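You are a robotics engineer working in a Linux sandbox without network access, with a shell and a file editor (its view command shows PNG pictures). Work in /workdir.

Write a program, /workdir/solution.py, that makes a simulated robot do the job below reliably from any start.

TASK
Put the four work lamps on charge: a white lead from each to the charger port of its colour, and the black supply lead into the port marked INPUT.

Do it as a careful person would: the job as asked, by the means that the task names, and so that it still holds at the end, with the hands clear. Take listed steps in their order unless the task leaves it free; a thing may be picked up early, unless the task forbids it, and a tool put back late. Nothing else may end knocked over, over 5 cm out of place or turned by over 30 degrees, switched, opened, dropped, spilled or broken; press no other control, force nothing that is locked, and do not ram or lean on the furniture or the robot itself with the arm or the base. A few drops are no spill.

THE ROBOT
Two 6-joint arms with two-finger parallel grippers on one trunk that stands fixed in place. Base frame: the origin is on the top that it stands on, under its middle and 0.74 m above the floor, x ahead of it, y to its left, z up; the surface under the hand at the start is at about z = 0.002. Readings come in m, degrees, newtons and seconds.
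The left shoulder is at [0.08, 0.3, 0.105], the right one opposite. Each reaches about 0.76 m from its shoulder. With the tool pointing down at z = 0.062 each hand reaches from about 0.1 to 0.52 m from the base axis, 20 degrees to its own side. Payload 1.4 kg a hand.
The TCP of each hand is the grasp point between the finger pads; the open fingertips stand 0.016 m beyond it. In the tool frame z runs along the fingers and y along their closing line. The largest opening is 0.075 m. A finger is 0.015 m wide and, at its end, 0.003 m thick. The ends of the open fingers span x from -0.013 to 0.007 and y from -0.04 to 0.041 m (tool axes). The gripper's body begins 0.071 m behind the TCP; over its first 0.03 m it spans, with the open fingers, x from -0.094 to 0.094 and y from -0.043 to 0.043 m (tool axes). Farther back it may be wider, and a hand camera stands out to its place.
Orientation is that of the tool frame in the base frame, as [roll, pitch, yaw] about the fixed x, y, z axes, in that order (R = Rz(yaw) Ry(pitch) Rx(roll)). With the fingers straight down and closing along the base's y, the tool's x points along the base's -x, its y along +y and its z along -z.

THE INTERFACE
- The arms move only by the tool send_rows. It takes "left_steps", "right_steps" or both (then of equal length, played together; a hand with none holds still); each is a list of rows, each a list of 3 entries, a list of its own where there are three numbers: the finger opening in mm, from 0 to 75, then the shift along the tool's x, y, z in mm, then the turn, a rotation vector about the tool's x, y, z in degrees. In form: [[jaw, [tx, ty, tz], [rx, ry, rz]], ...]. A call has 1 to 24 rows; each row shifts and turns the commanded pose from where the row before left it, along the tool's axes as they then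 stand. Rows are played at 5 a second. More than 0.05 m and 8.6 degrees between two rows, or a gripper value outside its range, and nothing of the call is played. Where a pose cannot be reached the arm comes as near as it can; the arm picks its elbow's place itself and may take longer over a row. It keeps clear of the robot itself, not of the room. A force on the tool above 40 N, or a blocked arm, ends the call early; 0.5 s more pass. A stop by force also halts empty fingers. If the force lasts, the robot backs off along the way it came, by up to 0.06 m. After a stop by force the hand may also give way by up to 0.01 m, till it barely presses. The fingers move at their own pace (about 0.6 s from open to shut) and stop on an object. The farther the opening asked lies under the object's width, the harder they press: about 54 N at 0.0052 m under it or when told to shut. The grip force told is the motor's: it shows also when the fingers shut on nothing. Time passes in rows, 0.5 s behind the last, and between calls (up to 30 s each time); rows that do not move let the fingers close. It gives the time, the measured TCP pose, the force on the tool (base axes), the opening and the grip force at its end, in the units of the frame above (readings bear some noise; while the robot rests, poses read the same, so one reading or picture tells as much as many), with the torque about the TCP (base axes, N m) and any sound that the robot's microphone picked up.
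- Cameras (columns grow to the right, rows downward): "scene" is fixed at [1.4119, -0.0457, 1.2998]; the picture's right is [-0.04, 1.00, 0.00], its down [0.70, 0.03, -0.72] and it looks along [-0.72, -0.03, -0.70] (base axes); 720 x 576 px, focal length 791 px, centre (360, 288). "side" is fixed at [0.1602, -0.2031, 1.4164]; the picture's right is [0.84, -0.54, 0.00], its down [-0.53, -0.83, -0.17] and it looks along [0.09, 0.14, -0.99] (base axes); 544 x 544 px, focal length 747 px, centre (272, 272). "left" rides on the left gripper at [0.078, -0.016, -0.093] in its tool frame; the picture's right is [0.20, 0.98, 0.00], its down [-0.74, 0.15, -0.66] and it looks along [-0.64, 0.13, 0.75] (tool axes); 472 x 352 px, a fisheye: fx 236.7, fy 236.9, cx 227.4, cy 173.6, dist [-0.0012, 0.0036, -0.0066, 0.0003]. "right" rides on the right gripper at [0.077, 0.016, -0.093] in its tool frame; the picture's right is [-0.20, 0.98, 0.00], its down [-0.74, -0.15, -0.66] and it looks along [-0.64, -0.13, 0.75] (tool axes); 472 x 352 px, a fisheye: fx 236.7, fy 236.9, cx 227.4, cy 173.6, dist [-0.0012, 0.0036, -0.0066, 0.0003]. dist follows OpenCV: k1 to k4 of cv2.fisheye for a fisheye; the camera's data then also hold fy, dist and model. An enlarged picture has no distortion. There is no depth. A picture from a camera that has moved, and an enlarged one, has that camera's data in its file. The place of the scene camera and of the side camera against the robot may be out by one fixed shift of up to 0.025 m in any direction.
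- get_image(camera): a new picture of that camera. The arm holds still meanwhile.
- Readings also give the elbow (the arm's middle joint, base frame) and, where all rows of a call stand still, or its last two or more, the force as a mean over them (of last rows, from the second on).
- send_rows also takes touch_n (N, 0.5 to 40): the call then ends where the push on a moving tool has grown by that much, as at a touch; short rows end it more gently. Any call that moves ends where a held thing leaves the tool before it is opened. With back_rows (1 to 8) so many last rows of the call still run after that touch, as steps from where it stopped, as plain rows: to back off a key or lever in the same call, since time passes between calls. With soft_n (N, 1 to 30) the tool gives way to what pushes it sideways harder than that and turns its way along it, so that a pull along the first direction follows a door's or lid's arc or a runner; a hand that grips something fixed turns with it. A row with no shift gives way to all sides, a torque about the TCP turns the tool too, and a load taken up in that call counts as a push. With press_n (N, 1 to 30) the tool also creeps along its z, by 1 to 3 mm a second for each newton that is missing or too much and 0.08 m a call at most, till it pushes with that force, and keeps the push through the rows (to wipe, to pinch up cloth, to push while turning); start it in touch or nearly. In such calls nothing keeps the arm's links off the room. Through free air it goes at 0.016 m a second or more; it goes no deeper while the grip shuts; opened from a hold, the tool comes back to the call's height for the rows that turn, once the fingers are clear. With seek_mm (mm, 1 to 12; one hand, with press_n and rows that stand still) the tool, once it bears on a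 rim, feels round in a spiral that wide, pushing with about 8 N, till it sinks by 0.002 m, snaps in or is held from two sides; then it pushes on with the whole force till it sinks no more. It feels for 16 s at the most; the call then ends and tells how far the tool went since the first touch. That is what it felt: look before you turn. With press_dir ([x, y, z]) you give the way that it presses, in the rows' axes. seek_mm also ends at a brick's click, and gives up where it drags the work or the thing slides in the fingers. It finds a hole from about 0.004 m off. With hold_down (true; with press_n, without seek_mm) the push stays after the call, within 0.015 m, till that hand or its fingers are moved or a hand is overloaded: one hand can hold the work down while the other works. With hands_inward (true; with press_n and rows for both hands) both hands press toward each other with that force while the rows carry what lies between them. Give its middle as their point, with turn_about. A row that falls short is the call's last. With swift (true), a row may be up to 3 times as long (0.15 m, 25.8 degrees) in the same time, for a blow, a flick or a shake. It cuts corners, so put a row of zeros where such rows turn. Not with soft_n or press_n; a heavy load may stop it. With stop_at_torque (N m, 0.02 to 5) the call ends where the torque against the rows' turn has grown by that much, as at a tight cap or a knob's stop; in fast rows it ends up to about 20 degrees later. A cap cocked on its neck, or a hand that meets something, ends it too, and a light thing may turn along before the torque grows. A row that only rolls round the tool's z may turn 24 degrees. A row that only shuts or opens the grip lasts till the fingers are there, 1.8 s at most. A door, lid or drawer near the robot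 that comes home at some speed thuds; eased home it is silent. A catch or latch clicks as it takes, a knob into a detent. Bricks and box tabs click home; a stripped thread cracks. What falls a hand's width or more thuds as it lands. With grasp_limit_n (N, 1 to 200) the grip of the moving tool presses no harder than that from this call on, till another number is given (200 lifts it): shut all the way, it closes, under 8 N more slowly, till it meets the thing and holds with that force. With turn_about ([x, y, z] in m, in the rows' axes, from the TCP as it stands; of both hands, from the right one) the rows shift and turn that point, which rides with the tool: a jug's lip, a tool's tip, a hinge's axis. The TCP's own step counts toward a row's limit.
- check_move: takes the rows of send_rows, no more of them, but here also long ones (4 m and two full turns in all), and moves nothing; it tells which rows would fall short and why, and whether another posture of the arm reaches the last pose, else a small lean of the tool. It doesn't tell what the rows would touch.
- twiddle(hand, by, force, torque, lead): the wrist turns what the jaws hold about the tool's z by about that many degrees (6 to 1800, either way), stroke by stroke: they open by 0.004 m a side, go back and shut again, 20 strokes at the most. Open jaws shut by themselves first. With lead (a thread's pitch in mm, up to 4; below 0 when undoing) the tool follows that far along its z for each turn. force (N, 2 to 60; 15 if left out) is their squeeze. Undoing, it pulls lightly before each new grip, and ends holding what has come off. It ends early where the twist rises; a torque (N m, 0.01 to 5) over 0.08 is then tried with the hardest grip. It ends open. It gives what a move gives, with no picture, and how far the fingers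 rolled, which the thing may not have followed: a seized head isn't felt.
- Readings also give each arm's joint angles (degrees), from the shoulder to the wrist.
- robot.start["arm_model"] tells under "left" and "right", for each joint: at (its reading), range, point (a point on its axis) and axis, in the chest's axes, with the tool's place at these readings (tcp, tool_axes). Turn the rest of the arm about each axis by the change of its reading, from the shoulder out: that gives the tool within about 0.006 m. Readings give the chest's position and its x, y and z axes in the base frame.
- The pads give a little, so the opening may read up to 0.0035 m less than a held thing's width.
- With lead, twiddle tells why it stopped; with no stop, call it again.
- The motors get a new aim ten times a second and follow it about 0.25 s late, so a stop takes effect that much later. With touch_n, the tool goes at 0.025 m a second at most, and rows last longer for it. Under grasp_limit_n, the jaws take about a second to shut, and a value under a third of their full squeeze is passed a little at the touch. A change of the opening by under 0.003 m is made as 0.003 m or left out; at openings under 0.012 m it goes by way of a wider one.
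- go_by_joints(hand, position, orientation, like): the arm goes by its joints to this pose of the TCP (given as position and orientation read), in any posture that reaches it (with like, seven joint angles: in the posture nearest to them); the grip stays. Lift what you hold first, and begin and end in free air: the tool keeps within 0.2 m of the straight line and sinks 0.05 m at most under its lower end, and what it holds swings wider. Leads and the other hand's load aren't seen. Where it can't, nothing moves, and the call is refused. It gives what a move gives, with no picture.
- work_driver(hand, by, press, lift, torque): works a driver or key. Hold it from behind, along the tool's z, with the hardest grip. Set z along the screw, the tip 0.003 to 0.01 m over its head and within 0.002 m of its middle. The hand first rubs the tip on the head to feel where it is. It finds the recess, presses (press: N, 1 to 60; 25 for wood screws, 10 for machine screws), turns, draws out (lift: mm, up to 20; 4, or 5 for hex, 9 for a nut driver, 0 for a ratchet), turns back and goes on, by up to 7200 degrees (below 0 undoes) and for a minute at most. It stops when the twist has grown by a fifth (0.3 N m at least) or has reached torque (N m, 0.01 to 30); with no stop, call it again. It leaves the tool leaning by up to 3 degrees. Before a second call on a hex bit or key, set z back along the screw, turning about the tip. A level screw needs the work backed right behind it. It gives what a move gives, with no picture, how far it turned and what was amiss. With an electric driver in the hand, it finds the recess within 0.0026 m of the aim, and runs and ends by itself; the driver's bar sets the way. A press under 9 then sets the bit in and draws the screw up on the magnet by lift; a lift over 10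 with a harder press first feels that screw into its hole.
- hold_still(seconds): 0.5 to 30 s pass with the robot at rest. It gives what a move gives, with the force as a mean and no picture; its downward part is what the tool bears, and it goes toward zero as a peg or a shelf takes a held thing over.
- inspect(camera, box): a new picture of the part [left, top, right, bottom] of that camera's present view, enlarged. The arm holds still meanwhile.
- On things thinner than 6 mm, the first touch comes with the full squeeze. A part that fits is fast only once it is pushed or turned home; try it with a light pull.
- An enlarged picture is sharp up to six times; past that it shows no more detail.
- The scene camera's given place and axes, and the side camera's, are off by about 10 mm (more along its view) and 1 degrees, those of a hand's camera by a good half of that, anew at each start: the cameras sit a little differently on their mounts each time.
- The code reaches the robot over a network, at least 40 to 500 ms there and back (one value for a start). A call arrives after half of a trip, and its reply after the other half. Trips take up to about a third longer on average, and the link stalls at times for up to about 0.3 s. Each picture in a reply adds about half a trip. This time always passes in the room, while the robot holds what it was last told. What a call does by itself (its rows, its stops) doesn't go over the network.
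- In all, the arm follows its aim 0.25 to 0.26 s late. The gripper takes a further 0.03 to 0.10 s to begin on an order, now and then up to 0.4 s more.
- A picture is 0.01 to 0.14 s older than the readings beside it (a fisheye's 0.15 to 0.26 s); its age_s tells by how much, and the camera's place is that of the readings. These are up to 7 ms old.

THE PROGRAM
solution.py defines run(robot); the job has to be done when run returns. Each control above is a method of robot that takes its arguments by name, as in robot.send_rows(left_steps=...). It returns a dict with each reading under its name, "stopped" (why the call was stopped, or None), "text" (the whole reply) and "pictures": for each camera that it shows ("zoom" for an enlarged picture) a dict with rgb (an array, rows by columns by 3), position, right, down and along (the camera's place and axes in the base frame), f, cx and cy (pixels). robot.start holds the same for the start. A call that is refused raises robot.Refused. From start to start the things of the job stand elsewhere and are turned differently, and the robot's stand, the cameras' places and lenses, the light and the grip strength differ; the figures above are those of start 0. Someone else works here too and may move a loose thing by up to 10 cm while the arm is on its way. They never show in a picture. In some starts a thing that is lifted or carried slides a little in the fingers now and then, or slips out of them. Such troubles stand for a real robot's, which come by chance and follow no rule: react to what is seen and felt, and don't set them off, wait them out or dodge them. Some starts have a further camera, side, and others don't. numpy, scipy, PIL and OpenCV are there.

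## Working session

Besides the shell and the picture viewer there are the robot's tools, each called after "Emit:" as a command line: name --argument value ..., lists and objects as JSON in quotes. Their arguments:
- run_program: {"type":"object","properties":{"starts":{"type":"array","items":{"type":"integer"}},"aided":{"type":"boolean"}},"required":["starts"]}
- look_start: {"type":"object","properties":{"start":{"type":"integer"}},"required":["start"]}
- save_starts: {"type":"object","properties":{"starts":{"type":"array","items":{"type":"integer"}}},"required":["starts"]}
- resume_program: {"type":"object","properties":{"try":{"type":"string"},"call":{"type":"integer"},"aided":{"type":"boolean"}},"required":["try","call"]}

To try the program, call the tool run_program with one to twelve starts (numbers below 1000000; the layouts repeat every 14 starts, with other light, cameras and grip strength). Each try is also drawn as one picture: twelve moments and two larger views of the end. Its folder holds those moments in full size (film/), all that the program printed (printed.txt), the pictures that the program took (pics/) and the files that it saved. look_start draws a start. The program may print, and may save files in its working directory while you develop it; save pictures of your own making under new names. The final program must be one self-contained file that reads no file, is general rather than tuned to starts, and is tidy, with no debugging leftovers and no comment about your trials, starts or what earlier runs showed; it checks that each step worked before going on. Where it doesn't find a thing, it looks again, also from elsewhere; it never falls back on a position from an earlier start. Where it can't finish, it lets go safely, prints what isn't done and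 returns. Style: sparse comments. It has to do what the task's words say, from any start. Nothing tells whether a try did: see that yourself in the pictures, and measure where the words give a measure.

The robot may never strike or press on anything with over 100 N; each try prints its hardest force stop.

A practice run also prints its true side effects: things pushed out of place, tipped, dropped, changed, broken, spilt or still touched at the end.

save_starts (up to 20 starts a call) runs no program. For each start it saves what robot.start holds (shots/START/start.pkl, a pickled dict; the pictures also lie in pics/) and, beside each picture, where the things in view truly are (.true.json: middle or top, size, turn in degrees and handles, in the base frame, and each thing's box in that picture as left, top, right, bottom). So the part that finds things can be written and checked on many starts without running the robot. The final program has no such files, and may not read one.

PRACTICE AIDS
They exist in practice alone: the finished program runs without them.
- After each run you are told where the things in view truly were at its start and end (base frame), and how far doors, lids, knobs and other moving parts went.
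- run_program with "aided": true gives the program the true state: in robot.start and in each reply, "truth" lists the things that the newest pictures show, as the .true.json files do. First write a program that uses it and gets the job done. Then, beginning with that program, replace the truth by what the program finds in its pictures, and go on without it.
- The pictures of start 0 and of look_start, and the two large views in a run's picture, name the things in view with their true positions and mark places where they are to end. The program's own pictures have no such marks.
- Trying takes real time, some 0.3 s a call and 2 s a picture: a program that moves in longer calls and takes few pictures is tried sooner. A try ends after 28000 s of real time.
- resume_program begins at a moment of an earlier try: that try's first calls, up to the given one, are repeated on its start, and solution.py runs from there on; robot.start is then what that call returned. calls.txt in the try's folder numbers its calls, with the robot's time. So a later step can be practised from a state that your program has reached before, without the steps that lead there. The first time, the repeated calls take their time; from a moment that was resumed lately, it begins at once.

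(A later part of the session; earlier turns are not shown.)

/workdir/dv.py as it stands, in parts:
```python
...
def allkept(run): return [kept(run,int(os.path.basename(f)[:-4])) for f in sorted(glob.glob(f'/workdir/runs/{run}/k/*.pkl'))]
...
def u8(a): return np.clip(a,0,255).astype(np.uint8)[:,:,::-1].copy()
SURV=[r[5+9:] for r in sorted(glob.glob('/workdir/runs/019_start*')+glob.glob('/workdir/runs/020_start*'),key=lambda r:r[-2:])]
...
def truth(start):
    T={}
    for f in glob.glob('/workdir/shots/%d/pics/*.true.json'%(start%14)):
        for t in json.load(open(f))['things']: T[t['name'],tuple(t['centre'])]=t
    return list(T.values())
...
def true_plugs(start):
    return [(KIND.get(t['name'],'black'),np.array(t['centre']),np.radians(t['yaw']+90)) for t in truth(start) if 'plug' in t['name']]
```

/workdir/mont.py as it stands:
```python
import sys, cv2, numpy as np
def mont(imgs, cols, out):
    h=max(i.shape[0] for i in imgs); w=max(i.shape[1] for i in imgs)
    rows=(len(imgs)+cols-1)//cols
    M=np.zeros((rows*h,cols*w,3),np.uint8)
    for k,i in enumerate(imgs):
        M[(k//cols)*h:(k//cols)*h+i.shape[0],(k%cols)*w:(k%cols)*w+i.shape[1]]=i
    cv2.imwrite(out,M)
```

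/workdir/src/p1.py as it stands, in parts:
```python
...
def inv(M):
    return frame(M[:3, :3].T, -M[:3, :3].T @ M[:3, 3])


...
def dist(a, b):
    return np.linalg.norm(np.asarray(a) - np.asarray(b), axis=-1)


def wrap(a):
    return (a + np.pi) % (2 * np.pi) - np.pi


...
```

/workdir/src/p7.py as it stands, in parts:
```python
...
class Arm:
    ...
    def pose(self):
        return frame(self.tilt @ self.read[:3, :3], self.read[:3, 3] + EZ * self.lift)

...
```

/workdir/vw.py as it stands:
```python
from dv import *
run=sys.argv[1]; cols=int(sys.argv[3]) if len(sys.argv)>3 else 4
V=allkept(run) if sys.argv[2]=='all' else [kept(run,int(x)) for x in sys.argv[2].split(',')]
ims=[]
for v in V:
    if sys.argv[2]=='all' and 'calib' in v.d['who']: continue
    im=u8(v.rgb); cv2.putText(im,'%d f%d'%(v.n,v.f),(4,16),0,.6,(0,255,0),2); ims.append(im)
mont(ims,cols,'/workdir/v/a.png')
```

```bash
cd /workdir && grep -v "^   \." runs/021_start3/log.txt | grep -v " push " | cut -c1-200
```

```text
   5.3   5 mount right [-0.32 -0.04  0.07  4.51 -0.77 10.56] 0.971
  13.3  11 mount left [ 0.14 -0.02 -0.23  1.52  0.74 -0.75] 0.981
  18.9  14 charger (210 -111 54, -4) ['red', 'green', 'yellow', 'blue']
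  21.5  16 lamp yellow (192 -270 54, -5)
  21.5  16 lamp red (199 -376 54, -5)
  21.5  16 rail right [ 151.3  -399.15 -224.15]
  30.8  21 lamp green (198 100 54, 2)
  30.8  21 rail left [145.91  51.85 177.85]
  33.5  23 lamp blue (190 213 54, -6)
  35.7  25 visit blue (191 214 54, -6)
  40.6  27 pushed [223.1 206.2  32.5] [2.  1.7 0.8]
  44.4  30 visit blue (184 213 54, 0)
  46.0  32 visit blue (184 214 54, 0)
  51.2  35 visit red (202 -376 54, -5)
  56.3  37 pushed [ 225.6  -380.5    29.97] [ 1.8  1.5 -0.7]
  60.1  40 visit red (185 -377 54, -0)
  61.6  42 visit red (185 -377 54, 0)
  67.4  45 visit green (199 100 54, 2)
  72.8  47 pushed [221.3   91.3   30.17] [ 4.7 -0.4 -0.1]
  76.6  50 visit green (182 99 54, 0)
  78.2  52 visit green (182 99 54, 0)
  83.7  55 visit yellow (191 -269 54, -4)
  88.4  57 pushed [ 227.8  -269.1    33.16] [3.8 1.6 0.4]
  92.1  60 visit yellow (188 -269 54, -1)
  93.9  62 visit yellow (188 -269 54, -1)
  93.9  62 SERVE INPUT
 135.1  77 pair [[370.0, 428.0, 66.0, 209.0], [48.0, 56.0, 371.0, 298.0], [298.0, 355.0, 90.0, 57.0], [173.0, 70.0, 428.0, 356.0]]
 135.1  77 plug flat (289 -263 6, -177) 0.97 (295 -317 5, -177)
 135.1  77 plug flat (300 -376 5, -174) 0.962 (307 -430 6, -173)
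 135.1  77 plug flat (290 198 6, 167) 0.942 (303 250 6, 167)
 135.1  77 plug flat (308 53 6, 168) 0.904 (319 106 6, 168)
 135.1  77 plug round (303 250 6, 167) 0.883 (290 198 6, 167)
 135.1  77 plug round (295 -317 5, -177) 0.881 (289 -263 6, -177)
 135.1  77 plug round (319 106 6, 168) 0.864 (308 53 6, 168)
 135.1  77 plug round (307 -430 6, -173) 0.775 (300 -376 5, -174)
 135.1  77 plug black (310 -88 7, -179) 0.818 
 143.7  80 refind black (310 -88 7, -179) -> (316 -80 6, 177) 0.722
 146.4  82 hover [-0.06 -1.32 -1.   18.22  3.37 28.84] 6.13 0.868
 148.6  84 hover [ 0.59 -1.11  0.07 17.5   1.34 26.85] 6.51 0.887
 152.5  86 gap 8.6 [1.6 0.5 3.7]
 154.9  88 hold black [-0.03  1.18  0.02 -0.13 -0.06 -0.76] 0.952 8.6
 161.8  95 hold black [-0.02  1.17  0.05 -0.23  0.01 -0.93] 0.805 8.6
 167.2 102 lined up [-1.17  0.43 -0.29]
 176.6 115 heard snap
 184.1 123 seated INPUT 8.86 1
 184.1 123 SERVE yellow lamp
 186.9 125 visit yellow (188 -269 54, -1)
 189.2 127 refind round (295 -317 5, -177) -> (292 -314 7, -177) 0.868
 191.8 129 hover [-0.84 -0.21 -0.14 14.93 -0.85 28.5 ] 8.3 0.917
 195.8 131 gap 8.6 [1.4 0.3 2.7]
 198.2 133 hold round [-0.16  0.21  0.13 -0.2  -0.02  0.06] 0.988 8.6
 203.7 139 hold round [-0.3   0.16 -0.01 -0.33  0.01 -0.15] 0.938 8.6
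 207.2 144 lined up [-1.63 -0.55  0.12]
 214.9 157 short right hand would fall short: row 3 (row 3: the arm would meet the robot's body; short by 0.006 m and 5.0 degrees; no clear posture reaches the last pose from here; it does with the to
 214.9 158 short right hand would fall short: row 3 (row 3: the arm would meet the robot's body; short by 0.003 m and 4.0 degrees; no clear posture reaches the last pose from here; it does with the to
 214.9 159 short right hand would fall short: row 3 (row 3: the arm would meet the robot's body; short by 0.002 m and 3.0 degrees; no clear posture reaches the last pose from here; it does with the to
 216.5 163 short right hand would fall short: row 1, 2, 3 (row 1: the arm would meet the robot's body; short by 0.005 m and 6.0 degrees; no clear posture reaches the last pose from here)
 218.4 167 short right hand would fall short: row 1, 2, 3 (row 1: the arm would meet the robot's body; short by 0.004 m and 2.0 degrees; no clear posture reaches the last pose from here)
 218.4 168 short right hand would fall short: row 2, 3 (row 2: the arm would meet the robot's body; short by 0.005 m and 5.0 degrees; no clear posture reaches the last pose from here)
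 222.3 173 STOPPED right stopped in row 3 (right hand): the arm was blocked; the commanded pose is now the measured one [] [ 0.   0.6 -1.6] 0.0086
 222.3 175 short right hand would fall short: row 4 (row 4: the arm would meet the robot's body; short by 0.022 m and 5.0 degrees; no clear posture reaches the last pose from here)
 222.3 176 short right hand would fall short: row 4 (row 4: the arm would meet the robot's body; short by 0.007 m and 2.0 degrees; no clear posture reaches the last pose from here)
 224.9 178 STOPPED right stopped in row 6 (right hand): the arm was blocked; the commanded pose is now the measured one [] [-0.2 -0.1 -2.6] 0.0086
 232.2 186 seated yellow lamp 9.21 1
 232.2 186 SERVE yellow port
 236.8 190 refind flat (289 -263 6, -177) -> (286 -257 7, -172) 0.66
 239.4 192 hover [-0.12 -0.49  0.17 14.1  -6.4  30.71] 6.18 0.818
 241.6 194 hover [-0.21  0.2  -0.21 14.37  1.26 26.59] 6.54 0.885
 245.8 196 gap 14.8 [ 0.4 -1.2  3.9]
 248.2 198 hold flat [-1.05 -0.15 -0.22 -2.78 -0.06 -2.37] 0.986 14.8
 256.1 205 hold flat [-1.34 -0.36  0.05 -2.71 -0.08 -2.23] 0.986 14.8
 259.9 210 lined up [-1.35  0.17  0.53]
 267.7 220 heard snap
 276.6 231 seated yellow port 9.16 1
 276.6 231 SERVE red lamp
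 280.5 233 visit red (185 -377 54, -0)
 282.9 235 refind round (307 -430 6, -173) -> (312 -426 6, -173) 0.913
 285.8 237 hover [-0.03 -0.31  0.76 16.47 -1.53 29.88] 7.4 0.91
 289.7 239 gap 8.6 [2.2 0.4 3.4]
 292.0 241 hold round [-0.16  0.71 -0.12  0.9  -0.13 -0.02] 0.952 8.6
 299.0 248 hold round [-0.3   0.82 -0.04  0.7  -0.02 -0.33] 0.893 8.6
 304.1 255 lined up [-2.78  0.37  0.42]
 313.8 269 heard snap
 323.5 280 seated red lamp 9.7 1
 323.5 280 SERVE red port
 325.7 282 refind flat (300 -376 5, -174) -> (302 -373 5, -166) 0.641
 328.9 284 hover [ 1.33  0.46 -0.54 18.92 -1.76 27.62] 7.14 0.855
 333.0 286 gap 14.8 [-0.1  0.5  2.8]
 335.4 288 hold flat [-0.33  1.85  0.09  0.61  0.02 -2.11] 0.947 14.8
 342.1 294 hold flat [-0.43  1.91  0.17  0.58  0.05 -2.18] 0.934 14.8
 347.7 302 TROUBLE serve it is not to be seen where it stood line_up
 354.3 307 lay [ 310.   -174.15] [ 310.   -174.15] 0
 362.2 312 SERVE red port
 363.6 314 refind flat (293 -175 7, 179) -> (290 -168 8, 153) 0.911
 366.9 316 hover [ 0.13 -4.86 -0.7  15.27 -2.68 34.26] 6.7 0.985
 371.1 318 gap 15.2 [-0.4 -0.5  2.7]
 373.5 320 hold flat [ 0.35  4.13 -0.08 -0.96 -0.01  0.24] 0.847 15.2
 379.9 326 hold flat [ 0.42  4.46 -0.09 -0.95 -0.03  0.3 ] 0.958 14.8
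 391.6 341 lined up [-5.55  0.36  0.83]
 402.5 357 heard snap
 410.6 367 seated red port 9.36 1
 410.6 367 SERVE green lamp
 417.1 370 visit green (181 99 54, 0)
 419.7 372 refind round (319 106 6, 168) -> (318 106 5, 168) 0.946
 422.5 374 hover [ 0.4  -0.59  0.27 14.76 -1.53 27.75] 6.84 0.931
 426.5 376 gap 8.6 [1.1 0.2 3.3]
 428.9 378 hold round [-0.11  0.94 -0.14 -2.53  0.06 -0.13] 0.873 8.6
 435.8 385 hold round [-0.18  0.91  0.   -2.6   0.03 -0.25] 0.861 8.6
 440.9 392 lined up [-0.07  0.17  0.46]
 454.8 415 heard snap
 462.5 423 seated green lamp 9.01 1
 462.5 423 SERVE green port
 469.8 426 refind flat (308 53 6, 168) -> (312 66 7, 163) 0.981
 472.3 428 hover [-1.24 -0.73  0.05 11.27 -4.57 27.12] 8.44 1
 474.6 430 hover [-1.96 -0.18 -0.47 16.63  2.03 25.31] 8.93 0.992
 478.6 432 gap 14.8 [3.6 5.2 2. ]
 481.0 434 hold flat [-0.56 -0.53 -0.31  1.96 -0.14 -1.55] 1 14.8
 487.5 440 hold flat [-0.63 -0.93 -0.35  1.99 -0.09 -1.59] 0.937 14.8
 494.6 449 lined up [-1.86  0.7  -0.18]
 504.0 463 heard snap
 511.5 471 seated green port 9.31 1
 511.5 471 SERVE blue lamp
 517.2 474 visit blue (183 214 54, 0)
 519.4 476 refind round (303 250 6, 167) -> (300 250 6, 167) 0.885
 522.3 478 hover [ 0.04 -1.13  0.   13.96 -0.15 27.37] 7.18 0.909
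 526.6 480 gap 8.6 [0.6 0.2 1.4]
 529.0 482 hold round [-0.08  1.31  0.11 -0.59  0.07 -0.24] 0.926 8.6
 535.8 489 hold round [-0.16  0.98  0.18 -0.81  0.02 -0.62] 0.9 8.6
 542.6 498 lined up [-1.35 -0.06  0.33]
 552.2 512 heard snap
 562.2 523 seated blue lamp 9.45 1
 562.2 523 SERVE blue port
 564.5 525 refind flat (290 198 6, 167) -> (286 196 5, 166) 0.85
 567.2 527 hover [ 0.23  0.26 -0.18 15.16 -0.88 30.22] 6.24 0.985
 571.1 529 gap 14.8 [-0.4  0.2  1.5]
 573.4 531 hold flat [-0.02 -0.86  0.07 -0.56  0.04  0.06] 0.932 14.8
 581.6 538 hold flat [ 0.03 -0.57 -0.05 -0.44  0.04  0.3 ] 0.603 14.8
 592.1 550 lined up [-0.75 -1.45 -1.5 ]
 603.4 564 hold flat [-0.02 -1.04 -0.06 -0.58 -0.01  0.05] 1 14.8
 607.3 569 lined up [-3.24  0.51  0.7 ]
 617.2 583 heard snap
 624.8 591 seated blue port 9.15 1
 631.8 595 seated INPUT 8.61 1
 634.5 598 seated yellow lamp 9.47 1
 637.5 601 seated yellow port 9.06 1
 641.2 604 seated red lamp 9.53 1
 645.5 608 seated red port 9.26 1
 651.6 612 seated green lamp 9.35 1
 657.4 616 seated green port 9.12 1
 662.8 620 seated blue lamp 9.63 1
 668.8 624 seated blue port 9.88 1
 672.4 625 END []
```

```bash
cd /workdir && python vw.py 021_start2 436,438,442,445,447,449,454,462 4; python - <<'E'
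import cv2,numpy as np
a=[cv2.imread(f'/workdir/runs/021_start2/film/{n}.png') for n in ('10_526s','11_603s')]
b=sorted(__import__('glob').glob('/workdir/runs/021_start3/film/*'))[-1]
a.append(cv2.imread(b)); print([x.shape for x in a])
cv2.imwrite('/workdir/v/b.png',np.hstack([cv2.resize(x[180:520,100:620],None,fx=1.2,fy=1.2) for x in a]))
E
```

```text
[(400, 640, 3), (400, 640, 3), (400, 640, 3)]
```

View /workdir/v/a.png

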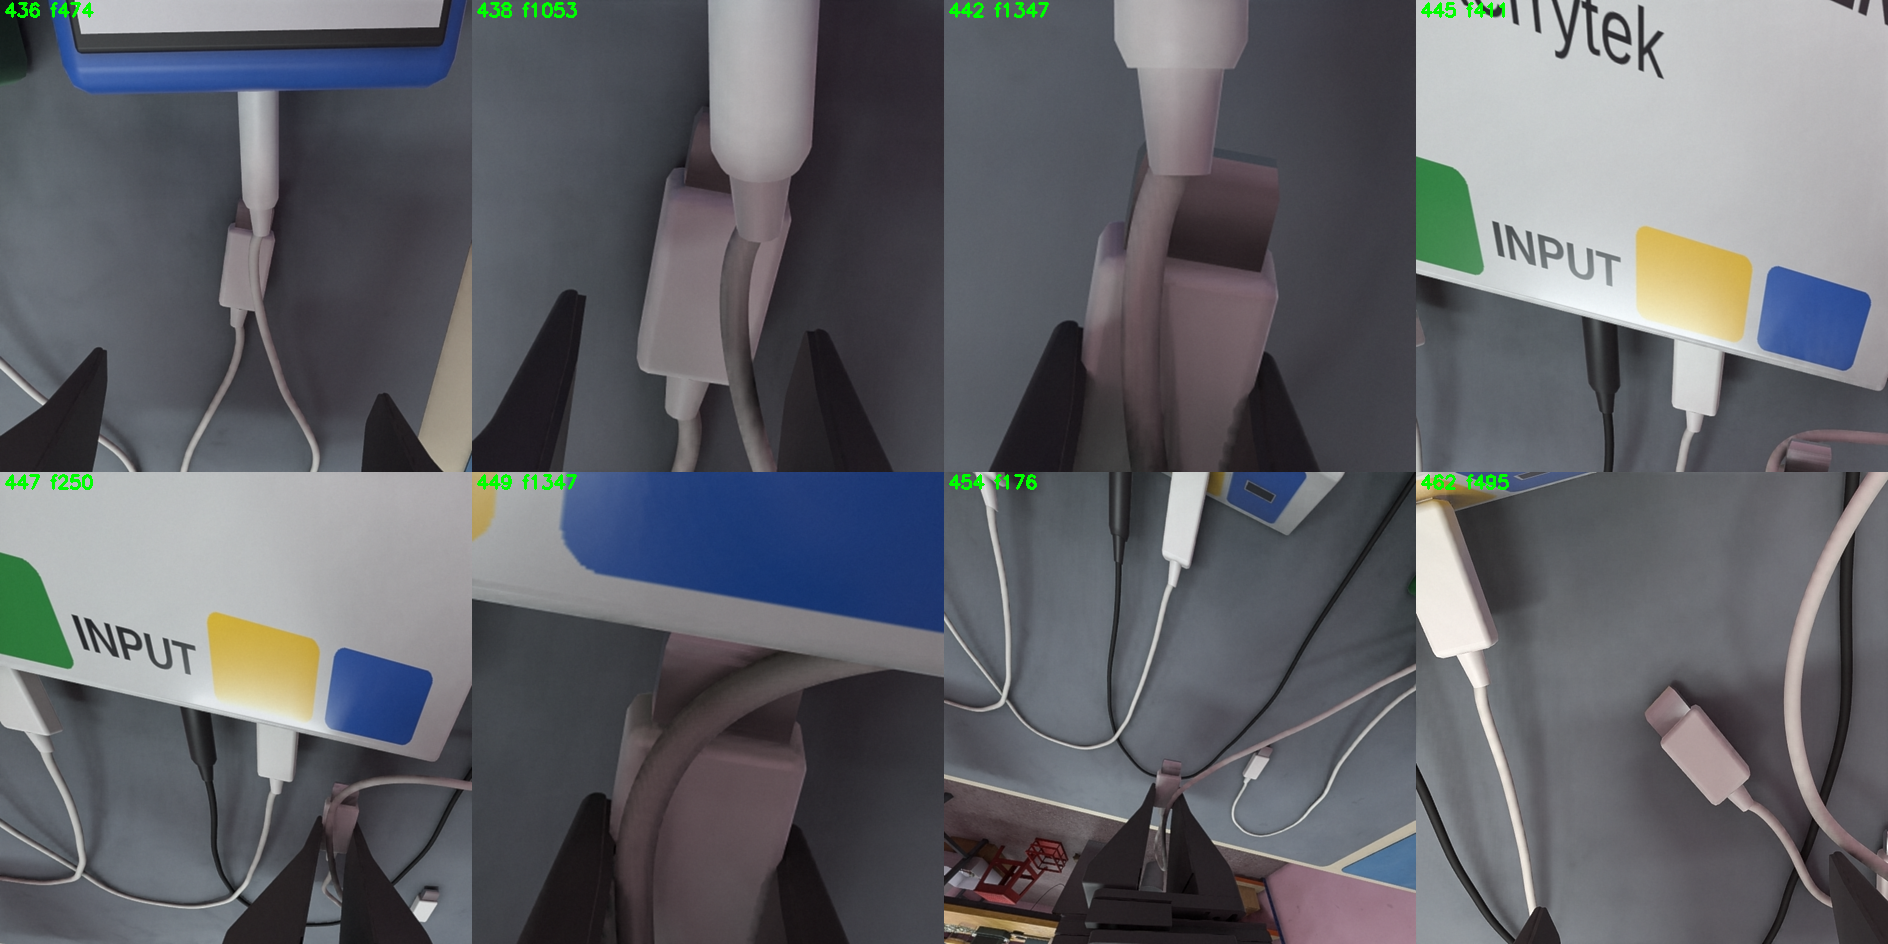

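View /workdir/v/b.png

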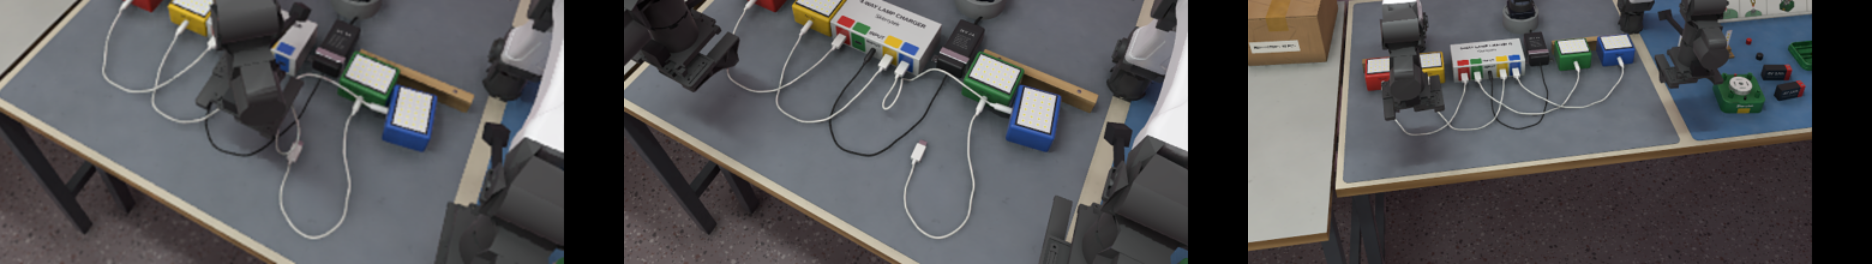

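```bash
cd /workdir && cat > t36.py <<'E'
from dv import *
for s in range(14):
    T=truth(s)
    L={}
    for t in T:
        if 'lamp' in t['name'] and 'charger' not in t['name']: L[t['name'][:6]+str(len(L))]=(round(t['centre'][0]*1000),round(t['centre'][1]*1000))
    P=sorted(true_plugs(s),key=lambda p:p[1][1])
    print(s,sorted(L.values(),key=lambda p:p[1]))
    print('     ',' '.join('%s(%d,%d,%d)'%(k[0],c[0]*1000,c[1]*1000,np.degrees(wrap(a-np.pi) if abs(wrap(a))>1.57 else wrap(a))) for k,c,a in P))
E
python t36.py; cat src/p4.py
```

```text
0 [(205, -259)]
      r(347,-427,-16) f(363,-376,-16) r(359,-274,33) f(330,-228,33) b(308,-81,2) f(313,78,-25) r(336,127,-25) f(387,188,2) r(384,242,2)
1 [(208, -271)]
      r(370,-423,24) f(348,-374,24) r(321,-319,20) f(303,-268,20) b(321,-144,1) f(395,37,-2) r(397,91,-2) f(300,193,15) r(286,245,15)
2 []
      r(292,-377,10) f(283,-324,10) r(346,-214,22) f(326,-164,22) b(295,-95,6) f(351,40,2) r(348,94,2) f(273,203,-11) r(283,256,-11)
3 []
      r(326,-424,11) f(316,-371,11) r(306,-313,6) f(300,-260,6) b(326,-86,1) f(321,54,-11) r(332,107,-11) f(300,196,-13) r(313,248,-13)
4 []
      r(304,-475,-16) f(330,-431,-24) r(299,-353,-27) f(326,-307,-31) b(297,-184,-4) f(315,-24,2) r(312,30,2) f(241,66,20) r(222,117,20)
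5 [(207, -263)]
      r(373,-395,17) f(357,-343,17) r(382,-216,-18) f(399,-165,-18) b(294,-85,-4) f(297,-21,2) r(294,33,2) f(318,146,0) r(319,200,0)
6 [(216, -259)]
      r(362,-381,4) f(356,-327,6) r(338,-230,-15) f(362,-182,-20) b(314,-138,8) f(289,76,-27) r(313,124,-27) f(372,201,-22) r(392,251,-22)
7 []
      r(355,-397,20) f(338,-347,15) r(397,-263,1) f(379,-206,-9) b(309,-139,0) f(269,-57,-6) r(275,-4,-6) f(289,89,-4) r(294,143,-4)
8 []
      r(372,-373,26) f(348,-324,26) r(292,-220,15) f(279,-167,15) b(298,-103,-6) f(327,92,-29) r(353,139,-29) f(286,178,1) r(285,232,1)
9 []
      r(336,-382,22) f(316,-332,22) r(245,-218,1) f(245,-164,1) b(334,-106,-2) f(314,77,-6) r(321,131,-6) f(187,179,-11) r(197,232,-11)
10 [(212, -267)]
      r(323,-390,-34) f(353,-346,-34) r(347,-294,30) f(321,-247,30) b(308,-154,-7) f(418,38,26) r(395,86,26) f(315,93,-7) r(322,147,-7)
11 []
      r(344,-396,22) f(324,-346,22) r(302,-236,0) f(303,-182,0) b(281,-133,-6) f(379,50,1) r(378,104,1) f(316,197,31) r(288,243,31)
12 [(188, -252)]
      r(367,-404,9) f(359,-351,9) r(343,-258,-4) f(348,-204,-4) b(274,-91,4) f(352,-8,-6) r(358,46,-6) f(351,158,-7) r(359,212,-7)
13 [(215, -265)]
      r(348,-411,27) f(324,-363,27) r(318,-236,-6) f(325,-182,-6) b(287,-99,-4) f(387,36,-34) r(418,81,-34) f(349,178,22) r(329,229,22)
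# ---------------------------------------------------------------- plugs
# A plug's frame lies in the middle of its shoulder, x out of the tip, z up.

def ring(x, r, n=24):
    a = np.arange(n) * 2 * np.pi / n
    return np.c_[np.full(n, x), r * np.cos(a), r * np.sin(a)]


def slab(x, w, h):
    return np.array([(x, a * w, b * h) for a in (-1, 1) for b in (-1, 1)], float)


def rounded_box(x0, x1, w, h, r):
    turns = [unit(d) for d in itertools.product((0, 0.5, 1), repeat=3) if max(d) == 1]
    return np.array([(x, a * (w - r), b * (h - r)) + r * d * (s, a, b) for x, s in ((x0 + r, -1), (x1 - r, 1))
                     for a in (-1, 1) for b in (-1, 1) for d in turns])


def arc(x, r, a0, a1, n):
    a = np.radians(np.linspace(a0, a1, n))
    return np.c_[np.full(n, x * MM), r * MM * np.sin(a), r * MM * np.cos(a), np.zeros(n), np.cos(a), -np.sin(a)]


class Shape:
    def __init__(self, width, height, reach, body, tip, creases):
        self.width, self.height, self.reach = width * MM, height * MM, reach * MM
        self.body, self.tip, self.creases = np.vstack(body) * MM, np.vstack(tip) * MM, np.vstack(creases)


FLAT = Shape(16, 9.4, 9, [rounded_box(-28, 0, 8, 4.7, 2.1)], [slab(0, 6, 2.25), slab(6.95, 6, 2.25), slab(9, 5.4, 0.9)],
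             [line((0, -5.5, 2.25), (0, 5.5, 2.25), 12), *(line((9, -5, z), (9, 5, z), 12) for z in (-0.9, 0.9)),
              *(line((0.5, y, 2.25), (6.7, y, 2.25), 8) for y in (-6, 6)),
              *(line((7, 6 * side, 2.25), (9, 5.4 * side, 0.9), 3) for side in (-1, 1))])
ROUND = Shape(10.3, 10.3, 9.05, [ring(-27.7, 4.3), ring(-25.85, 5.16), ring(-0.64, 5.16), ring(0, 4.56)],
              [ring(0, 2.73), ring(7.42, 2.73), ring(9.05, 1.62)],
              [arc(0, 2.73, -65, 65, 9), arc(9.05, 1.62, -70, 70, 7), arc(0, 4.56, -70, 70, 11),
               arc(-0.64, 5.16, -70, 70, 11)])
SHAPES = {"flat": FLAT, "round": ROUND, "black": ROUND}
LIKELY = 0.6


def outline(view, M, points, spacing):
    """Edge samples round a convex part's silhouette, normals outward, and the silhouette itself."""
    uv = view.project(apply(M, points)).astype(np.float32)
    hull = cv2.convexHull(uv, returnPoints=False)[:, 0]
    a, b = points[hull], points[np.roll(hull, -1)]
    run = np.r_[0, np.cumsum(dist(uv[hull], uv[np.roll(hull, -1)]))]
    s = np.arange(spacing / 2, run[-1], spacing)
    k = np.searchsorted(run, s) - 1
    t = ((s - run[k]) / (run[k + 1] - run[k]))[:, None]
    return np.hstack([a[k] + t * (b[k] - a[k]), unit(b[k] - a[k])]), uv[hull]


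def plug_parts(view, M, kind, back=-1.0):
    """The plug's visible edges ahead of x = back."""
    shape = SHAPES[kind]
    px = view.f / M[2, 3] * MM
    body, body_hull = outline(view, M, shape.body, max(2.0, 0.8 * px))
    tip, tip_hull = outline(view, M, shape.tip, max(2.0, 0.8 * px))
    body = body[(body[:, 0] > back) & ((body[:, 0] > -26 * MM) | (np.abs(body[:, 1]) > 3.5 * MM))]
    body = body[~within(tip_hull, view.project(apply(M, body[:, :3])), 0.3 * px)]
    tip = tip[tip[:, 0] > 0.6 * MM]
    if inv(M)[0, 3] > 0.02 and px > 4:
        tip = shape.creases if kind == "flat" else np.vstack([tip, shape.creases])
    else:
        tip = tip[~within(body_hull, view.project(apply(M, tip[:, :3])))]
    return [(view, body, differs), (view, tip, differs)]


def lying(view, guess, loose=1.0):
    """A prior for a plug on the table."""
    return lambda M: offset(guess, view.pose @ M) / [0.02, 0.02 * loose, 0.3, 0.005, 0.005, 0.002 * loose]


def spread(*limits_and_counts):
    axes = [np.linspace(-limit, limit, n) for limit, n in limits_and_counts]
    return [g.ravel() for g in np.meshgrid(*axes)]


def all_edges(parts):
    return np.vstack([edges for _, edges, _ in parts])


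def fit_plug(view, guess, kind, loose=1.0):
    """The pose of a lying plug near the guess and the share of its outline that was found."""
    M = inv(view.pose) @ guess
    px = view.f / np.linalg.norm(M[:3, 3]) * MM
    n = 2 * int(np.clip(1.6 * px, 3, 7)) + 1
    along, front, rear = spread((7 * MM, 2 * n + 1), (3 * MM, n), (3 * MM, n))
    moves = np.c_[0 * along, 0 * along, (front - rear) / 0.028, along, front, 0 * along]
    M = vote(view, M, all_edges(plug_parts(view, M, kind)), moves)[0]
    reaches = np.clip(np.round(np.array([0.9, 0.7, 0.5]) * px), 2, 8)
    M, error = fit_edges(M, lambda M: plug_parts(view, M, kind), reaches, lying(view, guess, loose), 0.3)
    return view.pose @ M, (error < max(0.5, 0.25 * px)).sum() / max(len(error), 30)


def likeness(view, plug, kind):
    """From 0 to about 1: body, strain relief and cord stand out alike, and all round them is table."""
    shape, M, sign = SHAPES[kind], inv(view.pose) @ plug, -1 if kind == "black" else 1
    x, y = np.meshgrid(np.arange(-62.0, 35), np.arange(-22.0, 23))
    P = apply(M, np.stack([x, y, 0 * x], -1) * MM)
    uv, seen, px = view.project(P), view.sees(P), view.f / np.linalg.norm(M[:3, 3]) * MM
    if seen[(x > -44) & (x < 14) & (np.abs(y) < 11)].mean() < 0.95:
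        return 0.0
    colour = np.log(view.sample(uv) + 12)
    tone = sign * colour.mean(-1)
    hull, tip = (outline(view, M, points, 9.0)[1] for points in (shape.body, shape.tip))
    out = ~within(hull, uv, 1.2 * px) & ~within(tip, uv, 1.5 * px) & seen
    body = within(hull, uv, -1.2 * px) & ~within(tip, uv, px) & seen
    flanks = [out & (x > -28) & (x < 0) & (side * y > 0) for side in (-1, 1)]
    close, far = within(hull, uv, 4.5 * px), np.abs(y) > 11
    if body.sum() < 100 or min((flank & part).sum() for flank in flanks for part in (close, far)) < 20:
        return 0.0
    ground = np.percentile(tone[(flanks[0] | flanks[1]) & close], 35)
    contrast = np.median(tone[body]) - ground
    left, right = (np.median(colour[flank & far], 0) for flank in flanks)
    crevice = contrast > 1.3 or np.abs(left - right).max() > 0.45 or max(np.ptp(left), np.ptp(right)) > 0.3
    if contrast < 0.2 or (crevice and kind == "black"):
        return 0.0
    on = np.clip((tone - ground) / contrast * 2.5 - 0.4, 0, 1)
    thin = np.clip((tone - ndimage.grey_opening(tone, (9, 9))) / contrast * 2.5 - 0.4, 0, 1) * seen

    def share(patch):
        return on[patch].mean() if patch.sum() > 8 else 0.3

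    def cord(beyond):
        fan = (beyond > 3) & (beyond < 22) & (np.abs(y) < 4 + 0.7 * beyond)
        return (thin * fan).max(0)[fan.any(0)].mean()

    relief = share(out & (x < -29) & (x > -36) & (np.abs(y) <= 1))
    neck = min(share(out & (x < -31) & (x > -42) & (side * y >= 4) & (side * y <= 8)) for side in (-1, 1))
    nose = share(out & (x > 1) & (x < 14) & (np.abs(y) <= shape.width / MM / 2 + 1))
    stray = sum(share(flank & close) for flank in flanks) + neck + nose + 1.5 * cord(x - 10)
    return max(0.0, 0.55 * share(body) + 0.1 * relief + 0.35 * cord(-35 - x) - 0.25 * stray)


def middle_of(plug):
    return apply(plug, (-14 * MM, 0, 0))


class Plug:
    """A loose plug; mate is the one at the other end of its lead."""

    def __init__(self, kind, pose, merit=0.0):
        self.kind, self.pose, self.merit, self.mate = kind, pose, merit, None

    @property
    def place(self):
        return middle_of(self.pose)[:2]


def plug_guesses(view, x, y, kinds):
    top = Map(view, x, y, 8 * MM, 1.25 * MM)
    for kind in kinds:
        half, sign = SHAPES[kind].width / MM / 2, -1 if kind == "black" else 1

        def score(box):
            quarters = [box(0, dx, dy * (half - 2.3), 10, 3) for dx in (-7, 7) for dy in (-1, 1)]
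            inner = np.min([value for value, _ in quarters], 0)
            sides = np.sort([box(0, dx, dy * (half + 6), 10, 3)[0] for dx in (-7, 7) for dy in (-1, 1)], 0)[2]
            ends = [np.minimum(box(0, dx, -5.5, 5, 3)[0], box(0, dx, 5.5, 5, 3)[0]) for dx in (-23, 23)]
            ends.append(np.minimum(box(0, -32, 0, 9, 7)[0], box(0, 32, 0, 9, 7)[0]))
            clear = (np.min([share for _, share in quarters], 0) > 0.9) & (box(1, 0, 0, 24, 6)[0] < 0.36)
            return np.where(clear, inner - np.max([sides, *ends], 0) - 0.06, 0).astype(np.float32)

        peaks = top.sweep([sign * top.tone, top.vivid], np.radians(np.arange(0, 180, 10)), score, 0.01)
        for (_, middle), turn in itertools.product(peaks[:16], (0, np.pi)):
            yield kind, level(middle, TABLE_Z + SHAPES[kind].height / 2) @ frame(yawed(turn)) @ shift(14 * MM)


def examine(view, guess, kind):
    """The plug of this kind that fits best near the guess; a merit over LIKELY means that it is one."""
    pose, share = fit_plug(view, guess, kind)
    return Plug(kind, pose, (share + likeness(view, pose, kind)) / 2)


def find_plugs(view, x, y, kinds=tuple(SHAPES)):
    """Plugs lying in this part of the table, best first."""
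    found, kept = [], []
    for kind, guess in plug_guesses(view, x, y, kinds):
        if likeness(view, guess, kind) > 0.1:
            along = max((-11, -6, 0, 6, 11), key=lambda d: likeness(view, guess @ shift(d * MM), kind))
            found += [examine(view, guess @ shift(d * MM), kind) for d in {0, along}]
    # The top of a flat plug can pass for a round one, but not the other way round.
    for plug in sorted(found, key=lambda p: -p.merit - 0.12 * (p.kind == "flat")):
        if plug.merit > LIKELY and all(dist(plug.place, other.place) > 0.014 for other in kept):
            kept.append(plug)
    return kept


def fit_seated(view, port, kind):
    """How deep in mm a plug sits in a port, by the part of it that shows, and the share of its edges found."""
    shape = SHAPES[kind]
    view.hide(block(port, (0, 40), (-60, 60), (-26, 26.5)))
    home = inv(view.pose) @ port

    def parts(M):
        return plug_parts(view, M, kind)[:1]

    def prior(M):
        return offset(home, M) / [0.02, 0.02, 0.02, 0.01, 0.0006, 0.0003]

    along, aside = spread((6 * MM, 31), (2 * MM, 9))
    M = home @ shift(-3 * MM)
    M = vote(view, M, all_edges(parts(M)), np.c_[0 * along, 0 * along, 0 * along, along, aside, 0 * along])[0]
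    M, error = fit_edges(M, parts, (5, 4, 3), prior, 0.3)
    return (offset(home, M)[3] + shape.reach) / MM, (error < 1.2).sum() / max(len(error), 30)


HELD = frame(np.diag([1.0, -1.0, -1.0]))
GRIP_BACK = 17 * MM


def usual_hold(kind):
    """Where a plug sits in the tool frame when it was pinched with the fingertips on the table."""
    return shift(GRIP_BACK, 0, TIP_Z - SHAPES[kind].height / 2) @ HELD


def fit_held(view, mount, kind, guess, play):
    """The pose of a held plug in the tool frame, and the share of its edges that was found."""
    eye = inv(mount)

    def parts(M):
        return plug_parts(view, M, kind, max(-12 * MM, 11 * MM - (mount @ M)[0, 3]))

    def prior(M):
        return offset(guess, mount @ M) / [0.01, 0.04, 0.012, 0.006, 0.0003, play]

    along, down, pitch = spread((9 * MM, 91), (4 * MM, 5), (0.16, 5))
    M = eye @ guess
    M = vote(view, M, all_edges(parts(M)), np.c_[0 * along, pitch, 0 * along, along, 0 * along, down])[0]
    M, error = fit_edges(M, parts, (8, 5, 3, 3), prior, 0.3)
    return mount @ M, (error < 1.2).mean()
```

```bash
cd /workdir && cat src/p2.py src/p6.py
```

```text
# ---------------------------------------------------------------- pictures

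def told_pose(pic):
    axes = np.array([pic["right"], pic["down"], pic["along"]], float).T
    return frame(Rotation.from_matrix(axes).as_matrix(), pic["position"])


class Lens:
    """Chooses boxes in a fisheye picture; an enlargement shows the square round a box's undistorted corners."""

    def __init__(self, pic):
        rows, cols = np.shape(pic["rgb"])[:2]
        u, half, top, tall = np.meshgrid(np.arange(40, cols - 39, 6), np.arange(30, cols // 2, 5),
                                         np.arange(0, rows // 2, 6), (0.25, 0.6, 1.0))
        boxes = np.stack([u - half, top, u + half, top + 2 * half * tall], -1).reshape(-1, 4).astype(int)
        d = (boxes[:, [[0, 1], [2, 1], [0, 3], [2, 3]]] - (pic["cx"], pic["cy"])) / pic["f"]
        angle = np.linalg.norm(d, axis=-1, keepdims=True) + 1e-9
        valid = (angle.max((1, 2)) < 1.04) & (boxes[:, 0] >= 0) & (boxes[:, 2] <= cols) & (boxes[:, 3] <= rows)
        flat = (d / angle * np.tan(angle))[valid]
        self.boxes, self.middle = boxes[valid], (flat.max(1) + flat.min(1)) / 2
        self.half = (flat.max(1) - flat.min(1)).max(1) / 2

    def box(self, P):
        flat = P[:, :2] / np.maximum(P[:, 2:], 0.3 * np.linalg.norm(P, axis=1, keepdims=True))
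        beyond = np.abs(flat - self.middle[:, None]).max(-1) - 0.97 * self.half[:, None]
        return self.boxes[np.argmin(self.half + 12 * np.clip(beyond, 0, None).mean(1))].tolist()


class View:
    """An enlarged picture; pose is the camera's place in the base frame."""

    def __init__(self, pic, pose):
        self.rgb = np.asarray(pic["rgb"])[..., :3].astype(np.float32)
        self.f = float(pic["f"])
        self.c = np.array([pic["cx"], pic["cy"]], float) - 0.5
        self.pose = pose
        self.size = np.array(self.rgb.shape[1::-1])
        self.smooth = cv2.GaussianBlur(self.rgb, (0, 0), 0.8)
        self.covers = []

    def slopes(self):
        """Colour gradients with soft shading taken out, in percent of the brightness."""
        broad = cv2.GaussianBlur(self.rgb, (0, 0), 3.5)
        fine = (self.smooth - 0.7 * broad).astype(np.float32)
        return [np.gradient(fine, axis=k) * 100 / (broad.mean(2, keepdims=True) + 30) for k in (1, 0)]

    def project(self, P):
        return self.c + self.f * P[..., :2] / np.maximum(P[..., 2:], 1e-3)

    def inside(self, uv, margin=2):
        return ((uv >= margin) & (uv <= self.size - 1 - margin)).all(-1)

    def sees(self, P):
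        """Whether points in the camera's frame are in the picture and clear of the fingers."""
        seen = self.inside(self.project(P)) & (P[..., 2] > 0.01)
        for cover in self.covers:
            seen &= ~within(cover, P[..., :2] / np.maximum(P[..., 2:], 1e-3), 0.003)
        return seen

    def hide(self, corners):
        """Leaves out what lies behind a solid with these corners in the base frame."""
        P = apply(inv(self.pose), corners)
        self.covers.append(cv2.convexHull((P[:, :2] / np.maximum(P[:, 2:], 0.02)).astype(np.float32))[:, 0])

    def sample(self, uv, img=None):
        img = self.smooth if img is None else img
        m = uv.reshape(-1, uv.shape[-2], 2).astype(np.float32)
        out = cv2.remap(img, m, None, cv2.INTER_LINEAR, borderMode=cv2.BORDER_REPLICATE)
        return out.reshape(uv.shape[:-1] + img.shape[2:])

    def trace(self, M, edges):
        """Pixels and picture normals of edge samples whose frame lies at M in the camera's."""
        uv = self.project(apply(M, edges[:, :3]))
        t = unit(self.project(apply(M, edges[:, :3] + 1e-4 * edges[:, 3:6])) - uv)
        return uv, t[:, ::-1] * [1, -1]

    def search(self, uv, normal, reach, strength):
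        """Finds the best step along each normal; strength scores the colour gradients."""
        s = np.arange(-reach - 1.0, reach + 1.1, 0.5)
        along = normal[:, ::-1] * [-1, 1]
        pts = uv[:, None] + s[:, None] * normal[:, None]
        prof = sum(self.sample(pts + k * along[:, None]) for k in (-2, -1, 0, 1, 2)) / 5
        score = strength(prof[:, 2:] - prof[:, :-2]) * 100 / (prof.mean((1, 2))[:, None] + 30)
        s = s[1:-1]
        peak = (score[:, 1:-1] >= score[:, :-2]) & (score[:, 1:-1] > score[:, 2:])
        merit = np.sqrt(np.clip(score[:, 1:-1], 0, None)) * peak / (1 + (s[1:-1] / reach) ** 2)
        k, i = merit.argmax(1) + 1, np.arange(len(uv))
        a, b, c = score[i, k - 1], score[i, k], score[i, k + 1]
        d = s[k] + 0.25 * (a - c) / np.minimum(a - 2 * b + c, -1e-6)
        found = uv + np.clip(d, -reach, reach)[:, None] * normal
        return found, np.where(self.inside(found, 3) & (merit.max(1) > 0), b, 0.0)


def fit_edges(M, parts, reaches, prior, bleed=0.5):
    """Fits a pose in the camera's frame to edges; gives the pose and each sample's error in pixels.

    parts(M) lists (view, edges, strength). Blur shifts edges, so each part may swell by about bleed pixels."""
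    steps = np.eye(6) * 1e-6
    for reach in reaches:
        hits = []
        for view, edges, strength in parts(M):
            edges = edges[view.sees(apply(M, edges[:, :3]))]
            if len(edges):
                uv, normal = view.trace(M, edges)
                hits.append((view, edges[:, :3], normal, *view.search(uv, normal, reach, strength)))
        if not hits:
            return M, np.full(1, np.inf)
        trust = np.clip(np.concatenate([hit[4] for hit in hits]) / 3 - 0.3, 0, 1)
        member = np.repeat(np.eye(len(hits)), [len(hit[1]) for hit in hits], 0)
        scale, swell = max(0.5, reach / 5), np.zeros(len(hits))

        def errors(M):
            pixels = [((view.project(apply(M, P)) - found) * normal).sum(1) for view, P, normal, found, _ in hits]
            return np.concatenate([np.concatenate(pixels) + member @ swell, prior(M), swell / bleed])

        for _ in range(4):
            r = errors(M)
            J = np.array([(errors(nudge(M, step)) - r) * 1e6 for step in steps]).T
            pad = np.zeros((len(r) - len(trust) - len(hits), len(hits)))
            J = np.hstack([J, np.vstack([member, pad, np.eye(len(hits)) / bleed])])
            w = np.ones(len(r))
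            w[:len(trust)] = trust / (scale ** 2 + r[:len(trust)] ** 2)
            x = -np.linalg.solve(J.T @ (J * w[:, None]), J.T @ (r * w))
            M, swell = nudge(M, x[:6]), swell + x[6:]
    return M, np.where(trust > 0.2, np.abs(errors(M)[:len(trust)]), np.inf)


def vote(view, M, edges, moves):
    """Of many small moves of a pose, the one that lays the edges best on sharp steps, and its score."""
    edges = edges[view.sees(apply(M, edges[:, :3]))]
    if not len(edges):
        return M, 0.0
    P, normal = edges[:, :3], view.trace(M, edges)[1]
    uv = view.project(apply(M, P + moves[:, None, 3:] + np.cross(moves[:, None, :3], P)))
    gradient = sum(view.sample(uv, slope) * normal[:, k, None] for k, slope in enumerate(view.slopes))
    score = np.sqrt(np.minimum(differs(gradient), 12)).mean(1)
    return nudge(M, moves[score.argmax()]), float(score.max())


def brighter(gradient):
    return gradient.mean(-1)


def differs(gradient):
    grey = gradient.mean(-1)
    return np.sqrt(grey ** 2 + 2 * ((gradient - grey[..., None]) ** 2).sum(-1))


class Map:
    """A picture laid onto a level plane; rows run along x, columns along y."""

    def __init__(self, view, x, y, z, cell):
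        grid = np.meshgrid(np.arange(x[0], x[1], cell), np.arange(y[0], y[1], cell), indexing="ij")
        self.points, self.cell = np.stack([*grid, np.full_like(grid[0], z)], -1), cell
        P = apply(inv(view.pose), self.points)
        self.rgb, self.seen = view.sample(view.project(P), view.rgb), view.sees(P)
        self.tone = np.log(self.rgb.mean(2) + 12)
        self.vivid = (self.rgb.max(2) - self.rgb.min(2)) / (self.rgb.max(2) + 20)

    def sweep(self, layers, angles, score, apart):
        """Best places and headings by score(box); box gives a layer's mean over a patch (mm) and its share seen."""
        rows, cols = self.seen.shape
        size = int(np.hypot(rows, cols)) + 2
        seen = self.seen.astype(np.float32)
        best, facing = np.full((rows, cols), -np.inf, np.float32), np.zeros((rows, cols))
        for angle in angles:
            A = cv2.getRotationMatrix2D(((cols - 1) / 2, (rows - 1) / 2), -np.degrees(angle), 1)
            A[:, 2] += (size - cols) / 2, (size - rows) / 2
            turned = [cv2.warpAffine(layer * seen, A, (size, size)) for layer in [*layers, seen]]
            memory = {}

            def mean(k, shape):
                if (k, shape) not in memory:
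                    memory[k, shape] = cv2.blur(turned[k], shape, borderType=cv2.BORDER_CONSTANT)
                return memory[k, shape]

            def box(k, x, y, length, width):
                shape = tuple(2 * int(v * MM / self.cell / 2) + 1 for v in (width, length))
                B = A + [[0, 0, y * MM / self.cell], [0, 0, x * MM / self.cell]]
                total, share = (cv2.warpAffine(mean(i, shape), B, (cols, rows), flags=cv2.WARP_INVERSE_MAP | 1)
                                for i in (k, len(layers)))
                return total / np.maximum(share, 1e-3), share

            value = score(box)
            facing[value > best] = angle
            best = np.maximum(best, value)
        peaks = np.argwhere((best == ndimage.maximum_filter(best, 2 * int(apart / self.cell) + 1)) & (best > 0))
        found = [(float(best[i, j]), frame(yawed(facing[i, j]), self.points[i, j])) for i, j in peaks]
        return sorted(found, key=lambda f: -f[0])


def around(p, radius):
    return (p[0] - radius, p[0] + radius), (p[1] - radius, p[1] + radius)


# ---------------------------------------------------------------- cords, rails and free table

STEPS = np.array(sorted(((a, b) for a in range(-2, 3) for b in range(-2, 3) if math.gcd(a, b) == 1),
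                        key=lambda step: np.arctan2(step[1], step[0])))


def cord_gaps(view, plugs):
    """For each round and flat plug: how many mm of white cord are missing on the best smooth way between them."""
    tails = np.array([apply(plug.pose, (-38 * MM, 0, 0))[:2] for plug in plugs])
    loops = np.array([apply(plug.pose, (-0.14, 0, 0))[:2] for plug in plugs])
    low, high = np.minimum(loops - 0.09, tails - 0.03).min(0), np.maximum(loops + 0.09, tails + 0.03).max(0)
    top = Map(view, (low[0], high[0]), (low[1], high[1]), TABLE_Z + 2 * MM, MM)
    tone, seen = np.log(top.rgb.min(2) + 12), ndimage.binary_erosion(top.seen, iterations=4)[::2, ::2]
    nodes = np.arange(len(STEPS) * seen.size).reshape(len(STEPS), *seen.shape)
    i, j = np.indices(seen.shape)
    starts, ends, costs = [], [], []
    for k, step in enumerate(STEPS):
        along = unit(step)
        across = along[::-1] * [-1, 1]

        def stripe(side):
            spots = [(2 * np.stack([j, i], -1) + (side * across + d * along)[::-1]) for d in (-3, -1, 1, 3)]
            return np.mean([view.sample(spot, tone) for spot in spots], 0)

        middle = np.maximum(stripe(-0.5), stripe(0.5))
        white = sum(np.clip((middle - stripe(side)) / 0.3, 0, 1) for side in (-5, 5)) / 2
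        missing = np.where(seen, 1.02 - white ** 2, 0.4) * 2 * np.linalg.norm(step)
        ok = (i >= 2) & (j >= 2) & (i < seen.shape[0] - 2) & (j < seen.shape[1] - 2)
        for turn in (-1, 0, 1):
            starts.append(nodes[(k + turn) % len(STEPS)][ok])
            ends.append(nodes[k, i[ok] + step[0], j[ok] + step[1]])
            costs.append(missing[ok] + 0.7 * abs(turn))
    graph = sparse.csr_matrix((np.concatenate(costs), (np.concatenate(starts), np.concatenate(ends))),
                              shape=(nodes.size, nodes.size))

    def gate(plug, tail, sign):
        a, b = np.round((tail - low) / (2 * MM)).astype(int)
        return nodes[unit(STEPS) @ (sign * plug.pose[:2, 0]) > 0.85, a - 1:a + 2, b - 1:b + 2].ravel()

    gaps = {}
    for start, tail in zip(plugs, tails):
        if start.kind == "round":
            reached = csgraph.dijkstra(graph, indices=gate(start, tail, -1), min_only=True, limit=150)
            gaps.update({(start, end): reached[gate(end, far, 1)].min()
                         for end, far in zip(plugs, tails) if end.kind == "flat"})
    return gaps


RAIL_Z = 35 * MM


def find_rail(view, x, y):
    """A wooden rail that runs along y: the x of its front and the y of its two ends as far as it shows, or None."""
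    top = Map(view, x, y, RAIL_Z, MM)
    red, green, blue = np.moveaxis(np.log(cv2.blur(top.rgb, (3, 3)) + 5), -1, 0)
    wood = top.seen & (red - blue > 0.28) & (red - blue < 1.1) & (red - green > 0.08) & (green - blue > 0.1)
    wood = cv2.morphologyEx(wood.astype(np.uint8), cv2.MORPH_CLOSE, np.ones((3, 13), np.uint8))
    parts, count = ndimage.label(ndimage.binary_opening(wood, np.ones((8, 40))))
    bars = []
    for part in range(1, count + 1):
        points = top.points[parts == part]
        length = np.ptp(points[:, 1])
        width = len(points) * MM ** 2 / length
        if length > 0.1 and 0.011 < width < 0.03:
            bars.append((length, points[:, 0].mean() + width / 2, points[:, 1].min(), points[:, 1].max()))
    return max(bars)[1:] if bars else None


def clutter(view, places):
    """For each place, the share of a plug's room there that is not bare table."""
    low, high = places.min(0) - 0.04, places.max(0) + 0.04
    top = Map(view, (low[0], high[0]), (low[1], high[1]), TABLE_Z + 2 * MM, 1.5 * MM)
    taken = (np.abs(top.tone - ndimage.median_filter(top.tone, 23)) > 0.16) | (top.vivid > 0.35)
    share = cv2.blur(np.where(top.seen, taken, 0.3).astype(np.float32), (25, 39))
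    return share[tuple(((places - low) / top.cell).astype(int).T)]
```

```bash
cd /workdir && ls runs | tail -32 | tr '\n' ' '; cat > t37.py <<'E'
from dv import *
ims=[]
for run in SURV:
    s=int(run.split('start')[1])
    if s%14 not in (4,5,7,9,10,12): continue
    V=[v for v in allkept(run) if 'calib' not in v.d['who']]
    tgt={4:(0.27,0.05),5:(0.32,0.0),7:(0.32,-0.03),9:(0.3,-0.18),10:(0.36,0.08),12:(0.35,0.0)}[s%14]
    v=min(V,key=lambda v:dist((v.pose@inv(v.d['mount']))[:2,3],tgt))
    im=u8(v.rgb); cv2.putText(im,'%d %d'%(s,v.n),(4,16),0,.6,(0,255,0),2); ims.append(im)
mont(ims,3,'/workdir/v/a.png')
E
python t37.py
```

```text
009_start10 009_start2 009_start7 010_start2 011_start2 012_start2 013_start2 014_start2 015_start1 015_start2 015_start3 016_start1 016_start3 016_start6 017_start2 018_start6 019_start14 019_start18 020_start15 020_start16 020_start17 020_start19 020_start20 020_start21 020_start22 020_start23 020_start24 020_start25 020_start26 020_start27 021_start2 021_start3 
```

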